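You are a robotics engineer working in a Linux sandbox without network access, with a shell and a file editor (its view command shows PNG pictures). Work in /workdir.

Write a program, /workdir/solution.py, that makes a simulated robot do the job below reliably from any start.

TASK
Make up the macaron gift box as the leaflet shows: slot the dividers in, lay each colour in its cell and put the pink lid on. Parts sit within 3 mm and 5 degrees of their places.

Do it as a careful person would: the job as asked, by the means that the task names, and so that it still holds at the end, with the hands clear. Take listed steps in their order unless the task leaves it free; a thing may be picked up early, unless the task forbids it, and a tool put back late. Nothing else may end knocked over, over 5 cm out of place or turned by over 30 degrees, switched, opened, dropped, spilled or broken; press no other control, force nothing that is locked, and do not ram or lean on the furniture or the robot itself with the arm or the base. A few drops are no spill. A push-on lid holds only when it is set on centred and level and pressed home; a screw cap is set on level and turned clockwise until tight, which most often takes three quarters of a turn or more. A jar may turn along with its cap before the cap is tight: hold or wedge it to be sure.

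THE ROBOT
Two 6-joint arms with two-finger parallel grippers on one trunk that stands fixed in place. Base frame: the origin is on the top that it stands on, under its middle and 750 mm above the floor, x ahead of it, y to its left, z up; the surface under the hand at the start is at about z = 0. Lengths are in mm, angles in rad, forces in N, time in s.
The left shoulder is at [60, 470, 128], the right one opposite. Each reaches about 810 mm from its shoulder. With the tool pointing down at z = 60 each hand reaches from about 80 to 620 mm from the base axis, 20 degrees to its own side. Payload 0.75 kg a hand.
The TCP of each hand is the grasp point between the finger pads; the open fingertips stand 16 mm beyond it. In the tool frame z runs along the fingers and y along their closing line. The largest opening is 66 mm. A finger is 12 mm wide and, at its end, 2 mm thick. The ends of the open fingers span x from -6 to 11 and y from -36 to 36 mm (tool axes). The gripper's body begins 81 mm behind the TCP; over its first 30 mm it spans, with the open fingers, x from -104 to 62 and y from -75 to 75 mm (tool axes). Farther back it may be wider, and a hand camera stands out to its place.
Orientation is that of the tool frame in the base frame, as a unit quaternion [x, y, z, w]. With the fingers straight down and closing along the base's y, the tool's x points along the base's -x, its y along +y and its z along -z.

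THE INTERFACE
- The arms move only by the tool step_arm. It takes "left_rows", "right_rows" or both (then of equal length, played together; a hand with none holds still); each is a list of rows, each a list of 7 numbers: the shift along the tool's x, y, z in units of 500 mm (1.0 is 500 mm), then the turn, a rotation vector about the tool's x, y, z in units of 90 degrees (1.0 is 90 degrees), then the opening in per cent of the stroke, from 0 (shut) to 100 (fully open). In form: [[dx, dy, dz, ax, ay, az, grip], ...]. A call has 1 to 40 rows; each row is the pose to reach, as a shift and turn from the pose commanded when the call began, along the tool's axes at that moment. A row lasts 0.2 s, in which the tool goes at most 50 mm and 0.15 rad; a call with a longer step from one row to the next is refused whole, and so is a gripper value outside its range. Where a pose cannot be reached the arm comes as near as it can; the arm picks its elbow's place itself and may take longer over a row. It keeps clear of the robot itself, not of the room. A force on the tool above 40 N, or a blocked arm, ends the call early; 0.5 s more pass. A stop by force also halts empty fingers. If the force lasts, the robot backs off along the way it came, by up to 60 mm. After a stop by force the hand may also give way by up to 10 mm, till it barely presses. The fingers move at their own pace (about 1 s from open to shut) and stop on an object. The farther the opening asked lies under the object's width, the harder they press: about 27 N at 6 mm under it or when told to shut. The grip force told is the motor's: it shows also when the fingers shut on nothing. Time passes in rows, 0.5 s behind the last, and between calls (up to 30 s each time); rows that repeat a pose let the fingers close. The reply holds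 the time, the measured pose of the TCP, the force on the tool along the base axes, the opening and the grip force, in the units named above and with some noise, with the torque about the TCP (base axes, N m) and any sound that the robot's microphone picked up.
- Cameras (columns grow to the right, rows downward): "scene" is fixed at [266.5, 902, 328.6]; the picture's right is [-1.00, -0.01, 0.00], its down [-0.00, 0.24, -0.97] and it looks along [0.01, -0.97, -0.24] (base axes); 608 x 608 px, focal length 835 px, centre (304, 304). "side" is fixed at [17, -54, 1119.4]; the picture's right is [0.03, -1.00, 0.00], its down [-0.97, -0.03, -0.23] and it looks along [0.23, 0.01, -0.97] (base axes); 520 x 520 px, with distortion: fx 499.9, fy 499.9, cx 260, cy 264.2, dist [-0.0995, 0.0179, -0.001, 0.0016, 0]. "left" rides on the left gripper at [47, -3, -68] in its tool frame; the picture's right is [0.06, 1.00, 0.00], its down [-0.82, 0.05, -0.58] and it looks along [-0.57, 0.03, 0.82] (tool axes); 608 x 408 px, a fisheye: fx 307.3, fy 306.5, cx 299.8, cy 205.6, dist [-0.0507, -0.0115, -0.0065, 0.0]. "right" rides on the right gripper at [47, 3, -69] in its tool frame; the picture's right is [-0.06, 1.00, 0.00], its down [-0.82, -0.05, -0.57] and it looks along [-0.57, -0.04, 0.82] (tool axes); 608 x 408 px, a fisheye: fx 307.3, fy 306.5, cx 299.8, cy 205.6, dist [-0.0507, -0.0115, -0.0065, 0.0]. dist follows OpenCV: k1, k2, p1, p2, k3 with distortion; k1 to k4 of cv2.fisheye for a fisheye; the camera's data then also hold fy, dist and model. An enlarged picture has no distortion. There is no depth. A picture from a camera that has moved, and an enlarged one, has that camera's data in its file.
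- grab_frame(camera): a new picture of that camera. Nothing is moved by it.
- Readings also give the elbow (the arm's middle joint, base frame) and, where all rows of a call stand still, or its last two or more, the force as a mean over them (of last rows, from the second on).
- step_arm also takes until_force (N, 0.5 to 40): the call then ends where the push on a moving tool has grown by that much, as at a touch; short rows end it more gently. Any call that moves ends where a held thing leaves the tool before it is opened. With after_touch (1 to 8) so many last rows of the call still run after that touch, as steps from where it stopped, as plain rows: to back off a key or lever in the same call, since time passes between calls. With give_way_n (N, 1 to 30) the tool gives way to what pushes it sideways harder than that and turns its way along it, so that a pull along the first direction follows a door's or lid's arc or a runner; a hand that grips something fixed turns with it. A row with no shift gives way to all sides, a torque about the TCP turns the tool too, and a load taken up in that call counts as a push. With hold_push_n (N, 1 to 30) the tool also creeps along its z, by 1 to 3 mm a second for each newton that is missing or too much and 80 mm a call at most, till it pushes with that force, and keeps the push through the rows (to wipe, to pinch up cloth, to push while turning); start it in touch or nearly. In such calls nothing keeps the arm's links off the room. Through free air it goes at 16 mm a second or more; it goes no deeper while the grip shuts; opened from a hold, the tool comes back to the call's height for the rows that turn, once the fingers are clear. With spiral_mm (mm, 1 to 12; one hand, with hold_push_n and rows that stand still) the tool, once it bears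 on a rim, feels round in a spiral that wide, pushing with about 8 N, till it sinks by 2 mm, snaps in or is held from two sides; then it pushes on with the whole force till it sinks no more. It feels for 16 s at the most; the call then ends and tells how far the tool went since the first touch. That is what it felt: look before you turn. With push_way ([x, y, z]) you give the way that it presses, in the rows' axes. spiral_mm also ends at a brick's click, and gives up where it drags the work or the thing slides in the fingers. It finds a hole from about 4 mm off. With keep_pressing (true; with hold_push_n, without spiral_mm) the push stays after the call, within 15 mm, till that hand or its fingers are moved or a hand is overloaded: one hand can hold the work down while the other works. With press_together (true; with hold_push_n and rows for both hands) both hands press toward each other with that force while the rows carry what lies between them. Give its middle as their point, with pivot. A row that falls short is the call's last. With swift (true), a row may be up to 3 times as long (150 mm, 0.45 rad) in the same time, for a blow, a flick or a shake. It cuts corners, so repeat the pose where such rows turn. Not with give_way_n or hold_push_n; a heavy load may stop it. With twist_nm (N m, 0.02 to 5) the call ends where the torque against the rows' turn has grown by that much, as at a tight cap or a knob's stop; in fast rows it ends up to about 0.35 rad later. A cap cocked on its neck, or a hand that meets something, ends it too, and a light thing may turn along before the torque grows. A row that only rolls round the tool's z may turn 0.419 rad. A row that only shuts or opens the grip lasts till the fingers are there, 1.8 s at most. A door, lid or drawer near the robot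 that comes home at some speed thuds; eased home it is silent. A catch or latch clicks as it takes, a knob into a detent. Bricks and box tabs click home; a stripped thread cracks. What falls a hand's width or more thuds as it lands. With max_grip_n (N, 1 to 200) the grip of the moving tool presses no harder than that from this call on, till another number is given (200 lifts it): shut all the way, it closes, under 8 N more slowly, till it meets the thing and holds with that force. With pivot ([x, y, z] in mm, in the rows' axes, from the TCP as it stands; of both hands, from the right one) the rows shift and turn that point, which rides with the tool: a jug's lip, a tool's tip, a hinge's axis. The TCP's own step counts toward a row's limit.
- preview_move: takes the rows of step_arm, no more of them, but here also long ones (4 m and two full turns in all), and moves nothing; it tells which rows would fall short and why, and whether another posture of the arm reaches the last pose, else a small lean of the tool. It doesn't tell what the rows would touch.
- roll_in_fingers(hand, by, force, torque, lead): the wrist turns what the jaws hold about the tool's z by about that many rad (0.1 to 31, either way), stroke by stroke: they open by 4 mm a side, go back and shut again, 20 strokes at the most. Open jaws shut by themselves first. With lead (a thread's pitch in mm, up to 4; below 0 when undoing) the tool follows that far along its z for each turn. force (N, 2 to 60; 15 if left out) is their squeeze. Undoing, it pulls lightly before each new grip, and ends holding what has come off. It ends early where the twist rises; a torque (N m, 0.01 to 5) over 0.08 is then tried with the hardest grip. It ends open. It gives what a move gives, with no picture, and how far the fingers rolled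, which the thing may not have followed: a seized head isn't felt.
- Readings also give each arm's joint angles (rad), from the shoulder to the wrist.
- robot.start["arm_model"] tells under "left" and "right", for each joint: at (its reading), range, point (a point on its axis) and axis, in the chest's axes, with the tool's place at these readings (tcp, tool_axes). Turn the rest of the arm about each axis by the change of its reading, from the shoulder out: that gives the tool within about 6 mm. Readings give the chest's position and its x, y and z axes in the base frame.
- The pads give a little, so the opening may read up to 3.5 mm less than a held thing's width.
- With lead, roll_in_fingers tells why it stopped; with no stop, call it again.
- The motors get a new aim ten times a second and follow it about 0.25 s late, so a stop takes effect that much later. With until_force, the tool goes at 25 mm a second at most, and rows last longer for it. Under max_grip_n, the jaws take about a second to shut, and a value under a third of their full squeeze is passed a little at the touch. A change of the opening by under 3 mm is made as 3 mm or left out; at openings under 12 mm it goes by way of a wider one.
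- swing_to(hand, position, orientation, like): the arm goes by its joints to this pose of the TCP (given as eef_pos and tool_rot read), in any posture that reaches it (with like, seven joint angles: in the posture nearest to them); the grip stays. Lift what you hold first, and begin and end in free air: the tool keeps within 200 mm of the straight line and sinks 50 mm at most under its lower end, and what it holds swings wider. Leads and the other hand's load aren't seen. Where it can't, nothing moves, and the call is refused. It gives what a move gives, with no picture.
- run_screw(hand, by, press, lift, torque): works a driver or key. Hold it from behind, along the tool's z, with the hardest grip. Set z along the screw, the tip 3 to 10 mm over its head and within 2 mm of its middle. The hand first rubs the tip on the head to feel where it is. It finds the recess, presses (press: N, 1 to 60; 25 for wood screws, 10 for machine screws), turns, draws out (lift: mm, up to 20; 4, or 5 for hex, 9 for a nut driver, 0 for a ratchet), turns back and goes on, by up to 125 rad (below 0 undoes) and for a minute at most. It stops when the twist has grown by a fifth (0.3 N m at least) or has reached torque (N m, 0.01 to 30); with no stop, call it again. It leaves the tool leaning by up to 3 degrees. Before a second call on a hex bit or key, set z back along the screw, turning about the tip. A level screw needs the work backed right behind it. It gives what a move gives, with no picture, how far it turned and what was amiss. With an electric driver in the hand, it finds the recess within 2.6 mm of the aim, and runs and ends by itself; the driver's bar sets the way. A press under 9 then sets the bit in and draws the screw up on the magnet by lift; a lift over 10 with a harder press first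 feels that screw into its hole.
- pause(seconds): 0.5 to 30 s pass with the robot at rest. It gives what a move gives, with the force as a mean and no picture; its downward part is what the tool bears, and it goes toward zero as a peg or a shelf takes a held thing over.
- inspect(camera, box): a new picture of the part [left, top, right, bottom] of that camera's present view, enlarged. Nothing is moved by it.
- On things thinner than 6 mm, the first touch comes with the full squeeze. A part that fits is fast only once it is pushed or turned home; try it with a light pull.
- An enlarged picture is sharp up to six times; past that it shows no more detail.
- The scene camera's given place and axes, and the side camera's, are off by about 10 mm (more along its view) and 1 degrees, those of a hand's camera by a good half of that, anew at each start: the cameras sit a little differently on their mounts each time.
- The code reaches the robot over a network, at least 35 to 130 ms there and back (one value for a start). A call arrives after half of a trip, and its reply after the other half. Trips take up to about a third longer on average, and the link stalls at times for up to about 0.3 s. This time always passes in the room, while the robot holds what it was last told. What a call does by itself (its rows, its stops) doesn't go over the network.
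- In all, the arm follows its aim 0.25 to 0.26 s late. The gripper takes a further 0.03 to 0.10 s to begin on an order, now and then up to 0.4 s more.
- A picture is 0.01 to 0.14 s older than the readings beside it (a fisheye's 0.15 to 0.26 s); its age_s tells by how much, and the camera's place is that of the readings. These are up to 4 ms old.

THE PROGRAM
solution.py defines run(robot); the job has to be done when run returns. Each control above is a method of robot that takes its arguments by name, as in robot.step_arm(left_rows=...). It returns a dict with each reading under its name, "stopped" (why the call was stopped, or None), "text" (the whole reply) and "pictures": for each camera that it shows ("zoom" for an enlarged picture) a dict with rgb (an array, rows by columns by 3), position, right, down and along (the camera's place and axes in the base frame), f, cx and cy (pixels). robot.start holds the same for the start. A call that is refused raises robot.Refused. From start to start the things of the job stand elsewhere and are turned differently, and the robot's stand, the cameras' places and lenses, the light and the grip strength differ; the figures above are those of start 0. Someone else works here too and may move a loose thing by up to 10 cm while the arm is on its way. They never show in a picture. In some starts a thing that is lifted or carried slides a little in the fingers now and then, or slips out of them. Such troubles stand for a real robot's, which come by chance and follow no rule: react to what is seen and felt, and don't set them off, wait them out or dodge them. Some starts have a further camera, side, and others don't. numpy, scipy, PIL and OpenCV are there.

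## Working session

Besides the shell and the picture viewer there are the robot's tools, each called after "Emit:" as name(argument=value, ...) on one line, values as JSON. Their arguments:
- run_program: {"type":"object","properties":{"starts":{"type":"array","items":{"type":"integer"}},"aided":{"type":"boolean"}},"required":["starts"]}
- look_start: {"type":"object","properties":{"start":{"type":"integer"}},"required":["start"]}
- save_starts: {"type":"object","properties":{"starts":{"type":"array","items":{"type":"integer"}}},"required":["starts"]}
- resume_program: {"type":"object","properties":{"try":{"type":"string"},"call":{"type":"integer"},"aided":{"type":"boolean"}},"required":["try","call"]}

Start 0 reads:
clock: 0.0
left_eef_pos: [307.9, 172.8, 229.6]
left_tool_rot: [0.002, 1.0, 0.009, -0.008]
left_force: [0.2, 0.0, 0.5]
left_ft_torque: [-0.01, 0.03, -0.01]
left_finger_gap: 66.1
left_grasp_force: 0.0
left_joint angles: [0.874, 0.11, 0.0, 1.429, 0.002, 1.625, 0.871]
left_elbow: [118.9, 400.0, 420.0]
right_eef_pos: [346.1, -57.4, 207.7]
right_tool_rot: [-0.005, 1.0, -0.009, -0.007]
right_force: [0.2, 0.4, 0.4]
right_ft_torque: [-0.02, 0.01, 0.02]
right_finger_gap: 66.1
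right_grasp_force: 0.0
right_joint angles: [0.963, 0.572, 0.0, 0.798, 0.002, 1.794, 0.953]
right_elbow: [180.8, -295.0, 347.8]
chest position: [-0.0, 0.0, 128.0]
chest axes: [[1.0, 0.0004, 0.0], [-0.0004, 1.0, 0.0], [0.0, 0.0, 1.0]]
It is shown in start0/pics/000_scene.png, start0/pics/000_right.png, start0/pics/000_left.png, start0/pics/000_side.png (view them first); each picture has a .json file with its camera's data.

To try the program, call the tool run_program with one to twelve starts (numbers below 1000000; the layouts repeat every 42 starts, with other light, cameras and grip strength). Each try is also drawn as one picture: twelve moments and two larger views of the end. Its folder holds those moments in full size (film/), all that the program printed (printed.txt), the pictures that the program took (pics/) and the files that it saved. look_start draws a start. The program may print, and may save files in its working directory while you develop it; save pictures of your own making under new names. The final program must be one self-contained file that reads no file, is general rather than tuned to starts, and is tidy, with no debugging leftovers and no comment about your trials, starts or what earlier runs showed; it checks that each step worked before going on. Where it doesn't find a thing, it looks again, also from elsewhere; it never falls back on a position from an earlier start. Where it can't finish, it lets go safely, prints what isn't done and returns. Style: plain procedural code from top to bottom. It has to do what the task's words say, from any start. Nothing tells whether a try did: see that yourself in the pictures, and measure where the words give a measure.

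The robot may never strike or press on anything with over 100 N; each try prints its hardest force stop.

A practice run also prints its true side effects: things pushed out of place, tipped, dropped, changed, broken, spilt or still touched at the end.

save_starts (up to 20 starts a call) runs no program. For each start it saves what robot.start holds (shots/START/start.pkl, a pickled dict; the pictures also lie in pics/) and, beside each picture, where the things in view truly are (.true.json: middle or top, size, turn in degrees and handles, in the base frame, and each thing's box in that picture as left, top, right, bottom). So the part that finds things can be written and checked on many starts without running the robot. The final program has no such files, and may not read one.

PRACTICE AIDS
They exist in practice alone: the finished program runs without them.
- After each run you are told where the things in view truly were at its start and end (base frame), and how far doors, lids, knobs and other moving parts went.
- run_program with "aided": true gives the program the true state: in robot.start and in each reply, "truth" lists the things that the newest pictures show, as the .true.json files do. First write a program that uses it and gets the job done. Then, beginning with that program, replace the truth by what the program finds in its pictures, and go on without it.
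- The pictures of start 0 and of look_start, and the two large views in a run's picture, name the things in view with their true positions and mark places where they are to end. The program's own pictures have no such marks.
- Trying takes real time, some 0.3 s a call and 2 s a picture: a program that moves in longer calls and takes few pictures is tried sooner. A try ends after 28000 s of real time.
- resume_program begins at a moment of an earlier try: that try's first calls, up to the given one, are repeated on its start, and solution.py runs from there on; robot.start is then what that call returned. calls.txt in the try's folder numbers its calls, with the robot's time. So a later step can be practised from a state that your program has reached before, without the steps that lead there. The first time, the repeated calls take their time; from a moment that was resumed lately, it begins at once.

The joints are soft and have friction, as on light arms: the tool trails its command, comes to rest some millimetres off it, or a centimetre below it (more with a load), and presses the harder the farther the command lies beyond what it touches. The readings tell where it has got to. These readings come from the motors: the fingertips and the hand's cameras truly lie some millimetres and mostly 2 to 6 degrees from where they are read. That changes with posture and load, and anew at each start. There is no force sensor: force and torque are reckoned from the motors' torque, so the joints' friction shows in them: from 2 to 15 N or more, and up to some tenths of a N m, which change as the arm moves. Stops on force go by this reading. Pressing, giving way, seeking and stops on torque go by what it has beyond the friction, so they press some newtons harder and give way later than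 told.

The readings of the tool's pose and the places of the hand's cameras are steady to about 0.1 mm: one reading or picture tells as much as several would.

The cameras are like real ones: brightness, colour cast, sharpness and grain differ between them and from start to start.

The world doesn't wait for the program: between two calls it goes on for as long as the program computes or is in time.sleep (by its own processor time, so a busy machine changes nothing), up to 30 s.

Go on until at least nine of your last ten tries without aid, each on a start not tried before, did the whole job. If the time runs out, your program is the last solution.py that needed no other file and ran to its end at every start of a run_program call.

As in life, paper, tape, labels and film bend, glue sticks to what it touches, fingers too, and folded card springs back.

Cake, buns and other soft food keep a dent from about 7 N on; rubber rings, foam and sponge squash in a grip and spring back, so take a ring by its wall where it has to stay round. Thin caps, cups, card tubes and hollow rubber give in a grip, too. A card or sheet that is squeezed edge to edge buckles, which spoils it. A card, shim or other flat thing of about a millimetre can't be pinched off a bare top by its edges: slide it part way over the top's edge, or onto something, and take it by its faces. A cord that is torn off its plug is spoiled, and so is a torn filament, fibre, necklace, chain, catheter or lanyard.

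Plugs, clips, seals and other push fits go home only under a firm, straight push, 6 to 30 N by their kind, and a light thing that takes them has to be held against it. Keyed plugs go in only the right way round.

```bash
cd /workdir; ls -laR . | head -50; cat start0/pics/*.json; nproc; python3 -c "import cv2, scipy, numpy; print(cv2.__version__, scipy.__version__, numpy.__version__)"
```

```text
.:
total 16
drwxr-xr-x  4 agent agent 4096 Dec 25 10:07 .
drwxr-xr-x 22 root  root  4096 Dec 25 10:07 ..
drwxr-xr-x  2 agent agent 4096 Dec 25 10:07 pics
drwxr-xr-x  3 agent agent 4096 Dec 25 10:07 start0

./pics:
total 8
drwxr-xr-x 2 agent agent 4096 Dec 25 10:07 .
drwxr-xr-x 4 agent agent 4096 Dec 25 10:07 ..

./start0:
total 12
drwxr-xr-x 3 agent agent 4096 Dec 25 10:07 .
drwxr-xr-x 4 agent agent 4096 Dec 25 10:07 ..
drwxr-xr-x 2 agent agent 4096 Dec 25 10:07 pics

./start0/pics:
total 1560
drwxr-xr-x 2 agent agent   4096 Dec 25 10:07 .
drwxr-xr-x 3 agent agent   4096 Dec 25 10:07 ..
-rw-r--r-- 1 agent agent    268 Jan  1  1970 000_left.json
-rw-r--r-- 1 agent agent 381331 Jan  1  1970 000_left.png
-rw-r--r-- 1 agent agent    269 Jan  1  1970 000_right.json
-rw-r--r-- 1 agent agent 315959 Jan  1  1970 000_right.png
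-rw-r--r-- 1 agent agent    196 Jan  1  1970 000_scene.json
-rw-r--r-- 1 agent agent 535743 Jan  1  1970 000_scene.png
-rw-r--r-- 1 agent agent    270 Jan  1  1970 000_side.json
-rw-r--r-- 1 agent agent 328057 Jan  1  1970 000_side.png
{"position": [262.3, 168.8, 299.0], "right": [-0.057, 0.9981, 0.0189], "down": [0.8255, 0.0365, 0.5632], "along": [0.5615, 0.0477, -0.8262], "f": 307.3, "cx": 299.8, "cy": 205.6, "fy": 306.5, "dist": [-0.0507, -0.0115, -0.0065, 0.0], "model": "fisheye", "age_s": 0.23}{"position": [299.8, -54.0, 277.0], "right": [0.0488, 0.9987, -0.0176], "down": [0.8252, -0.0304, 0.564], "along": [0.5627, -0.042, -0.8256], "f": 307.3, "cx": 299.8, "cy": 205.6, "fy": 306.5, "dist": [-0.0507, -0.0115, -0.0065, 0.0], "model": "fisheye", "age_s": 0.25}{"position": [266.5, 902.0, 328.6], "right": [-0.9999, -0.0119, 0.0], "down": [-0.0028, 0.2357, -0.9718], "along": [0.0116, -0.9718, -0.2357], "f": 835.2, "cx": 304.0, "cy": 304.0, "age_s": 0.094}{"position": [17.0, -54.0, 1119.4], "right": [0.0262, -0.9997, 0.0], "down": [-0.973, -0.0255, -0.2293], "along": [0.2292, 0.006, -0.9734], "f": 499.9, "cx": 260.0, "cy": 264.2, "fy": 499.9, "dist": [-0.0995, 0.0179, -0.001, 0.0016, 0], "model": "radial", "age_s": 0.06}2
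4.12.0 1.16.1 2.3.5
```

View /workdir/start0/pics/000_scene.png

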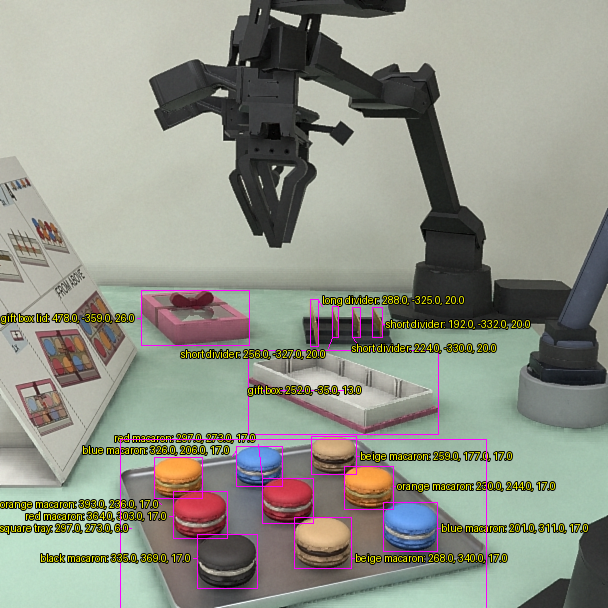

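View /workdir/start0/pics/000_side.png

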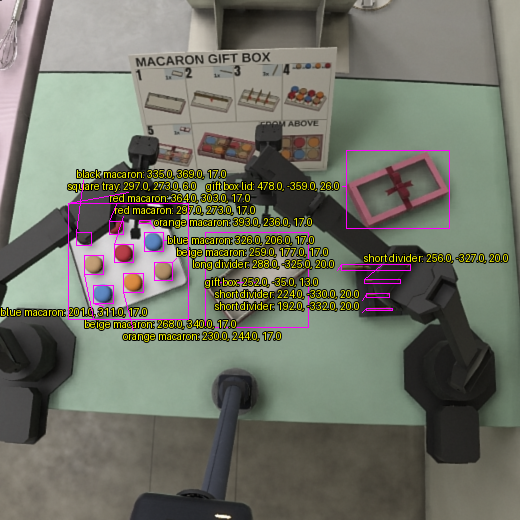

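View /workdir/start0/pics/000_left.png

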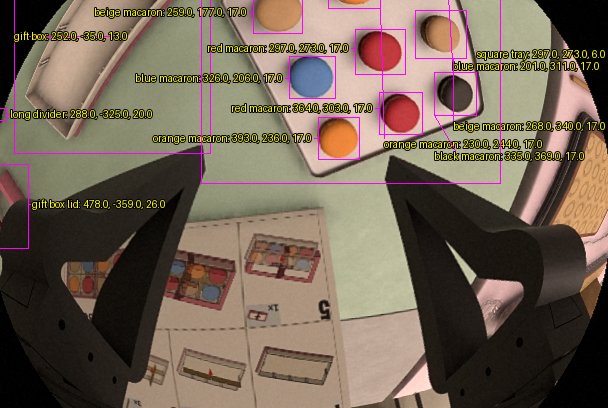

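View /workdir/start0/pics/000_right.png

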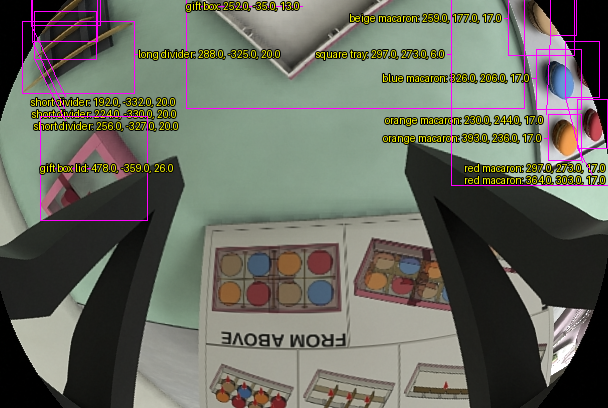

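Emit:
save_starts(starts=[0,1,2,3,4,5,6,7,8,9,10,11,12,13,14,15,16,17,18,19])

```text
shots/0: start.pkl, pics/000_scene.true.json, pics/000_right.true.json, pics/000_left.true.json, pics/000_side.true.json
shots/1: start.pkl, pics/000_scene.true.json, pics/000_right.true.json, pics/000_left.true.json, pics/000_side.true.json
shots/2: start.pkl, pics/000_scene.true.json, pics/000_right.true.json, pics/000_left.true.json, pics/000_side.true.json
shots/3: start.pkl, pics/000_scene.true.json, pics/000_right.true.json, pics/000_left.true.json, pics/000_side.true.json
shots/4: start.pkl, pics/000_scene.true.json, pics/000_right.true.json, pics/000_left.true.json, pics/000_side.true.json
shots/5: start.pkl, pics/000_scene.true.json, pics/000_right.true.json, pics/000_left.true.json, pics/000_side.true.json
shots/6: start.pkl, pics/000_scene.true.json, pics/000_right.true.json, pics/000_left.true.json, pics/000_side.true.json
shots/7: start.pkl, pics/000_scene.true.json, pics/000_right.true.json, pics/000_left.true.json, pics/000_side.true.json
shots/8: start.pkl, pics/000_scene.true.json, pics/000_right.true.json, pics/000_left.true.json, pics/000_side.true.json
shots/9: start.pkl, pics/000_scene.true.json, pics/000_right.true.json, pics/000_left.true.json, pics/000_side.true.json
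shots/10: start.pkl, pics/000_scene.true.json, pics/000_right.true.json, pics/000_left.true.json, pics/000_side.true.json
shots/11: start.pkl, pics/000_scene.true.json, pics/000_right.true.json, pics/000_left.true.json, pics/000_side.true.json
shots/12: start.pkl, pics/000_scene.true.json, pics/000_right.true.json, pics/000_left.true.json, pics/000_side.true.json
shots/13: start.pkl, pics/000_scene.true.json, pics/000_right.true.json, pics/000_left.true.json, pics/000_side.true.json
shots/14: start.pkl, pics/000_scene.true.json, pics/000_right.true.json, pics/000_left.true.json, pics/000_side.true.json
shots/15: start.pkl, pics/000_scene.true.json, pics/000_right.true.json, pics/000_left.true.json, pics/000_side.true.json
shots/16: start.pkl, pics/000_scene.true.json, pics/000_right.true.json, pics/000_left.true.json, pics/000_side.true.json
shots/17: start.pkl, pics/000_scene.true.json, pics/000_right.true.json, pics/000_left.true.json, pics/000_side.true.json
shots/18: start.pkl, pics/000_scene.true.json, pics/000_right.true.json, pics/000_left.true.json, pics/000_side.true.json
shots/19: start.pkl, pics/000_scene.true.json, pics/000_right.true.json, pics/000_left.true.json, pics/000_side.true.json
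```

```bash
cd /workdir; ls shots/0 shots/0/pics; python3 -c "
import pickle
s=pickle.load(open('shots/0/start.pkl','rb'))
for k,v in s.items():
    if k=='pictures':
        for c,p in v.items():
            print(c,{a:(b if a!='rgb' else b.shape) for a,b in p.items()})
    else: print(k,':',v)
"; cat shots/0/pics/000_side.true.json
```

```text
shots/0:
pics
start.pkl

shots/0/pics:
000_left.json
000_left.png
000_left.true.json
000_right.json
000_right.png
000_right.true.json
000_scene.json
000_scene.png
000_scene.true.json
000_side.json
000_side.png
000_side.true.json
stopped : None
text : clock: 0.0
left_eef_pos: [307.9, 172.8, 229.6]
left_tool_rot: [0.002, 1.0, 0.009, -0.008]
left_force: [0.2, 0.0, 0.5]
left_ft_torque: [-0.01, 0.03, -0.01]
left_finger_gap: 66.1
left_grasp_force: 0.0
left_joint angles: [0.874, 0.11, 0.0, 1.429, 0.002, 1.625, 0.871]
left_elbow: [118.9, 400.0, 420.0]
right_eef_pos: [346.1, -57.4, 207.7]
right_tool_rot: [-0.005, 1.0, -0.009, -0.007]
right_force: [0.2, 0.4, 0.4]
right_ft_torque: [-0.02, 0.01, 0.02]
right_finger_gap: 66.1
right_grasp_force: 0.0
right_joint angles: [0.963, 0.572, 0.0, 0.798, 0.002, 1.794, 0.953]
right_elbow: [180.8, -295.0, 347.8]
chest position: [-0.0, 0.0, 128.0]
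chest axes: [[1.0, 0.0004, 0.0], [-0.0004, 1.0, 0.0], [0.0, 0.0, 1.0]]
clock : 0.0
left_eef_pos : [307.9, 172.8, 229.6]
left_tool_rot : [0.002, 1.0, 0.009, -0.008]
left_force : [0.2, 0.0, 0.5]
left_ft_torque : [-0.01, 0.03, -0.01]
left_finger_gap : 66.1
left_grasp_force : 0.0
left_joint angles : [0.874, 0.11, 0.0, 1.429, 0.002, 1.625, 0.871]
left_elbow : [118.9, 400.0, 420.0]
right_eef_pos : [346.1, -57.4, 207.7]
right_tool_rot : [-0.005, 1.0, -0.009, -0.007]
right_force : [0.2, 0.4, 0.4]
right_ft_torque : [-0.02, 0.01, 0.02]
right_finger_gap : 66.1
right_grasp_force : 0.0
right_joint angles : [0.963, 0.572, 0.0, 0.798, 0.002, 1.794, 0.953]
right_elbow : [180.8, -295.0, 347.8]
chest position : [-0.0, 0.0, 128.0]
chest axes : [[1.0, 0.0004, 0.0], [-0.0004, 1.0, 0.0], [0.0, 0.0, 1.0]]
scene {'position': array([266.5, 902. , 328.6]), 'right': array([-0.9999, -0.0119,  0.    ]), 'down': array([-0.0028,  0.2357, -0.9718]), 'along': array([ 0.0116, -0.9718, -0.2357]), 'f': 835.2, 'cx': 304.0, 'cy': 304.0, 'age_s': 0.094, 'rgb': (608, 608, 3)}
right {'position': array([299.8, -54. , 277. ]), 'right': array([ 0.0488,  0.9987, -0.0176]), 'down': array([ 0.8252, -0.0304,  0.564 ]), 'along': array([ 0.5627, -0.042 , -0.8256]), 'f': 307.3, 'cx': 299.8, 'cy': 205.6, 'fy': 306.5, 'dist': array([-0.0507, -0.0115, -0.0065,  0.    ]), 'model': 'fisheye', 'age_s': 0.25, 'rgb': (408, 608, 3)}
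left {'position': array([262.3, 168.8, 299. ]), 'right': array([-0.057 ,  0.9981,  0.0189]), 'down': array([0.8255, 0.0365, 0.5632]), 'along': array([ 0.5615,  0.0477, -0.8262]), 'f': 307.3, 'cx': 299.8, 'cy': 205.6, 'fy': 306.5, 'dist': array([-0.0507, -0.0115, -0.0065,  0.    ]), 'model': 'fisheye', 'age_s': 0.23, 'rgb': (408, 608, 3)}
side {'position': array([  17. ,  -54. , 1119.4]), 'right': array([ 0.0262, -0.9997,  0.    ]), 'down': array([-0.973 , -0.0255, -0.2293]), 'along': array([ 0.2292,  0.006 , -0.9734]), 'f': 499.9, 'cx': 260.0, 'cy': 264.2, 'fy': 499.9, 'dist': array([-0.0995,  0.0179, -0.001 ,  0.0016,  0.    ]), 'model': 'radial', 'age_s': 0.06, 'rgb': (520, 520, 3)}
arm_model : {'left': {'at': [0.87441, 0.10926, 0.0, 1.42977, 0.0014, 1.62577, 0.87005], 'range': [[-3.05433, 3.05433], [-1.81514, 1.22173], [0.0, 0.0], [0.03491, 3.10669], [-3.05433, 3.05433], [-1.8326, 2.19911], [-3.05433, 3.05433]], 'point': [[60.0, 470.0, -48.0], [60.0, 470.0, 0.0], [60.0, 470.0, 0.0], [119.0, 399.5, 291.8], [247.2, 246.1, 298.1], [311.3, 169.5, 301.3], [309.6, 171.2, 196.6]], 'axis': [[0.0, 0.0, -1.0], [0.7672, 0.6414, 0.0], [0.0, 0.0, 0.0], [0.7672, 0.6414, 0.0], [-0.6411, 0.7668, -0.0317], [0.7672, 0.6414, -0.0014], [0.0159, -0.0169, 0.9997]], 'slides': [False, False, False, False, False, False, False], 'tcp': [308.2, 172.8, 101.6], 'tool_axes': [[-0.9999, 0.0035, 0.0152], [0.0037, 0.9999, 0.0168], [-0.0151, 0.0169, -0.9997]]}, 'right': {'at': [0.96395, 0.57317, 0.0, 0.79727, 0.00209, 1.79472, 0.95365], 'range': [[-3.05433, 3.05433], [-1.81514, 1.22173], [0.0, 0.0], [0.03491, 3.10669], [-3.05433, 3.05433], [-1.8326, 2.19911], [-3.05433, 3.05433]], 'point': [[60.0, -470.0, -48.0], [60.0, -470.0, 0.0], [60.0, -470.0, 0.0], [181.3, -295.3, 219.8], [293.1, -134.3, 259.6],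 [349.0, -53.8, 279.5], [347.4, -55.7, 174.8]], 'axis': [[0.0, 0.0, 1.0], [-0.8214, 0.5703, 0.0], [0.0, 0.0, 0.0], [-0.8214, 0.5703, 0.0], [0.5589, 0.805, 0.199], [-0.8216, 0.57, 0.002], [-0.0151, -0.0182, -0.9997]], 'slides': [False, False, False, False, False, False, False], 'tcp': [346.1, -57.4, 79.8], 'tool_axes': [[-0.9998, -0.0098, 0.0144], [-0.0101, 0.9998, -0.0181], [-0.0143, -0.0182, -0.9997]]}}
{"time_s": 0.0, "things": [{"name": "gift box", "centre": [252.0, -35.0, 13.0], "size": [212.0, 112.0, 26.0], "yaw": 130.0, "tilt": 0, "foot_top_z": [0.0, 26.0], "box": [205, 232, 308, 327]}, {"name": "long divider", "centre": [288.0, -325.0, 20.0], "size": [197.0, 2.0, 23.0], "yaw": -86.0, "tilt": 0, "foot_top_z": [8.0, 31.0], "box": [341, 264, 410, 270]}, {"name": "short divider", "centre": [192.0, -332.0, 20.0], "size": [97.0, 2.0, 23.0], "yaw": -86.0, "tilt": 0, "foot_top_z": [8.0, 31.0], "box": [366, 308, 392, 310]}, {"name": "short divider", "centre": [224.0, -330.0, 20.0], "size": [97.0, 2.0, 23.0], "yaw": -86.0, "tilt": 0, "foot_top_z": [8.0, 31.0], "box": [366, 293, 389, 297]}, {"name": "short divider", "centre": [256.0, -327.0, 20.0], "size": [97.0, 2.0, 23.0], "yaw": -86.0, "tilt": 0, "foot_top_z": [8.0, 31.0], "box": [364, 279, 400, 283]}, {"name": "red macaron", "centre": [297.0, 273.0, 17.0], "size": [40.0, 40.0, 26.0], "yaw": -67.0, "tilt": 0, "foot_top_z": [4.0, 30.0], "box": [114, 244, 133, 262]}, {"name": "orange macaron", "centre": [393.0, 236.0, 17.0], "size": [40.0, 40.0, 26.0], "yaw": -30.0, "tilt": 0, "foot_top_z": [4.0, 30.0], "box": [139, 220, 150, 223]}, {"name": "blue macaron", "centre": [201.0, 311.0, 17.0], "size": [40.0, 40.0, 26.0], "yaw": 7.0, "tilt": 0, "foot_top_z": [4.0, 30.0], "box": [93, 285, 113, 303]}, {"name": "beige macaron", "centre":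 [259.0, 177.0, 17.0], "size": [40.0, 40.0, 26.0], "yaw": 44.0, "tilt": 0, "foot_top_z": [4.0, 30.0], "box": [154, 262, 172, 280]}, {"name": "blue macaron", "centre": [326.0, 206.0, 17.0], "size": [40.0, 40.0, 26.0], "yaw": -56.0, "tilt": 0, "foot_top_z": [4.0, 30.0], "box": [144, 232, 163, 251]}, {"name": "beige macaron", "centre": [268.0, 340.0, 17.0], "size": [40.0, 40.0, 26.0], "yaw": -19.0, "tilt": 0, "foot_top_z": [4.0, 30.0], "box": [84, 255, 103, 274]}, {"name": "red macaron", "centre": [364.0, 303.0, 17.0], "size": [40.0, 40.0, 26.0], "yaw": 18.0, "tilt": 0, "foot_top_z": [4.0, 30.0], "box": [109, 221, 123, 234]}, {"name": "orange macaron", "centre": [230.0, 244.0, 17.0], "size": [40.0, 40.0, 26.0], "yaw": 55.0, "tilt": 0, "foot_top_z": [4.0, 30.0], "box": [123, 273, 143, 292]}, {"name": "gift box lid", "centre": [478.0, -359.0, 26.0], "size": [212.0, 112.0, 53.0], "yaw": 115.0, "tilt": 0, "foot_top_z": [0.0, 53.0], "box": [346, 150, 449, 228]}, {"name": "square tray", "centre": [297.0, 273.0, 6.0], "size": [236.0, 236.0, 11.0], "yaw": -67.0, "tilt": 0, "foot_top_z": [0.0, 11.0], "box": [68, 203, 188, 319]}, {"name": "black macaron", "centre": [335.0, 369.0, 17.0], "size": [40.0, 40.0, 26.0], "yaw": -67.0, "tilt": 0, "foot_top_z": [4.0, 30.0], "box": [76, 232, 91, 245]}]}
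```

Emit:
save_starts(starts=[20,21,22,23,24,25,26,27,28,29,30,31])

```text
shots/20: start.pkl, pics/000_scene.true.json, pics/000_right.true.json, pics/000_left.true.json, pics/000_side.true.json
shots/21: start.pkl, pics/000_scene.true.json, pics/000_right.true.json, pics/000_left.true.json, pics/000_side.true.json
shots/22: start.pkl, pics/000_scene.true.json, pics/000_right.true.json, pics/000_left.true.json, pics/000_side.true.json
shots/23: start.pkl, pics/000_scene.true.json, pics/000_right.true.json, pics/000_left.true.json, pics/000_side.true.json
shots/24: start.pkl, pics/000_scene.true.json, pics/000_right.true.json, pics/000_left.true.json, pics/000_side.true.json
shots/25: start.pkl, pics/000_scene.true.json, pics/000_right.true.json, pics/000_left.true.json, pics/000_side.true.json
shots/26: start.pkl, pics/000_scene.true.json, pics/000_right.true.json, pics/000_left.true.json, pics/000_side.true.json
shots/27: start.pkl, pics/000_scene.true.json, pics/000_right.true.json, pics/000_left.true.json, pics/000_side.true.json
shots/28: start.pkl, pics/000_scene.true.json, pics/000_right.true.json, pics/000_left.true.json, pics/000_side.true.json
shots/29: start.pkl, pics/000_scene.true.json, pics/000_right.true.json, pics/000_left.true.json, pics/000_side.true.json
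shots/30: start.pkl, pics/000_scene.true.json, pics/000_right.true.json, pics/000_left.true.json, pics/000_side.true.json
shots/31: start.pkl, pics/000_scene.true.json, pics/000_right.true.json, pics/000_left.true.json, pics/000_side.true.json
```

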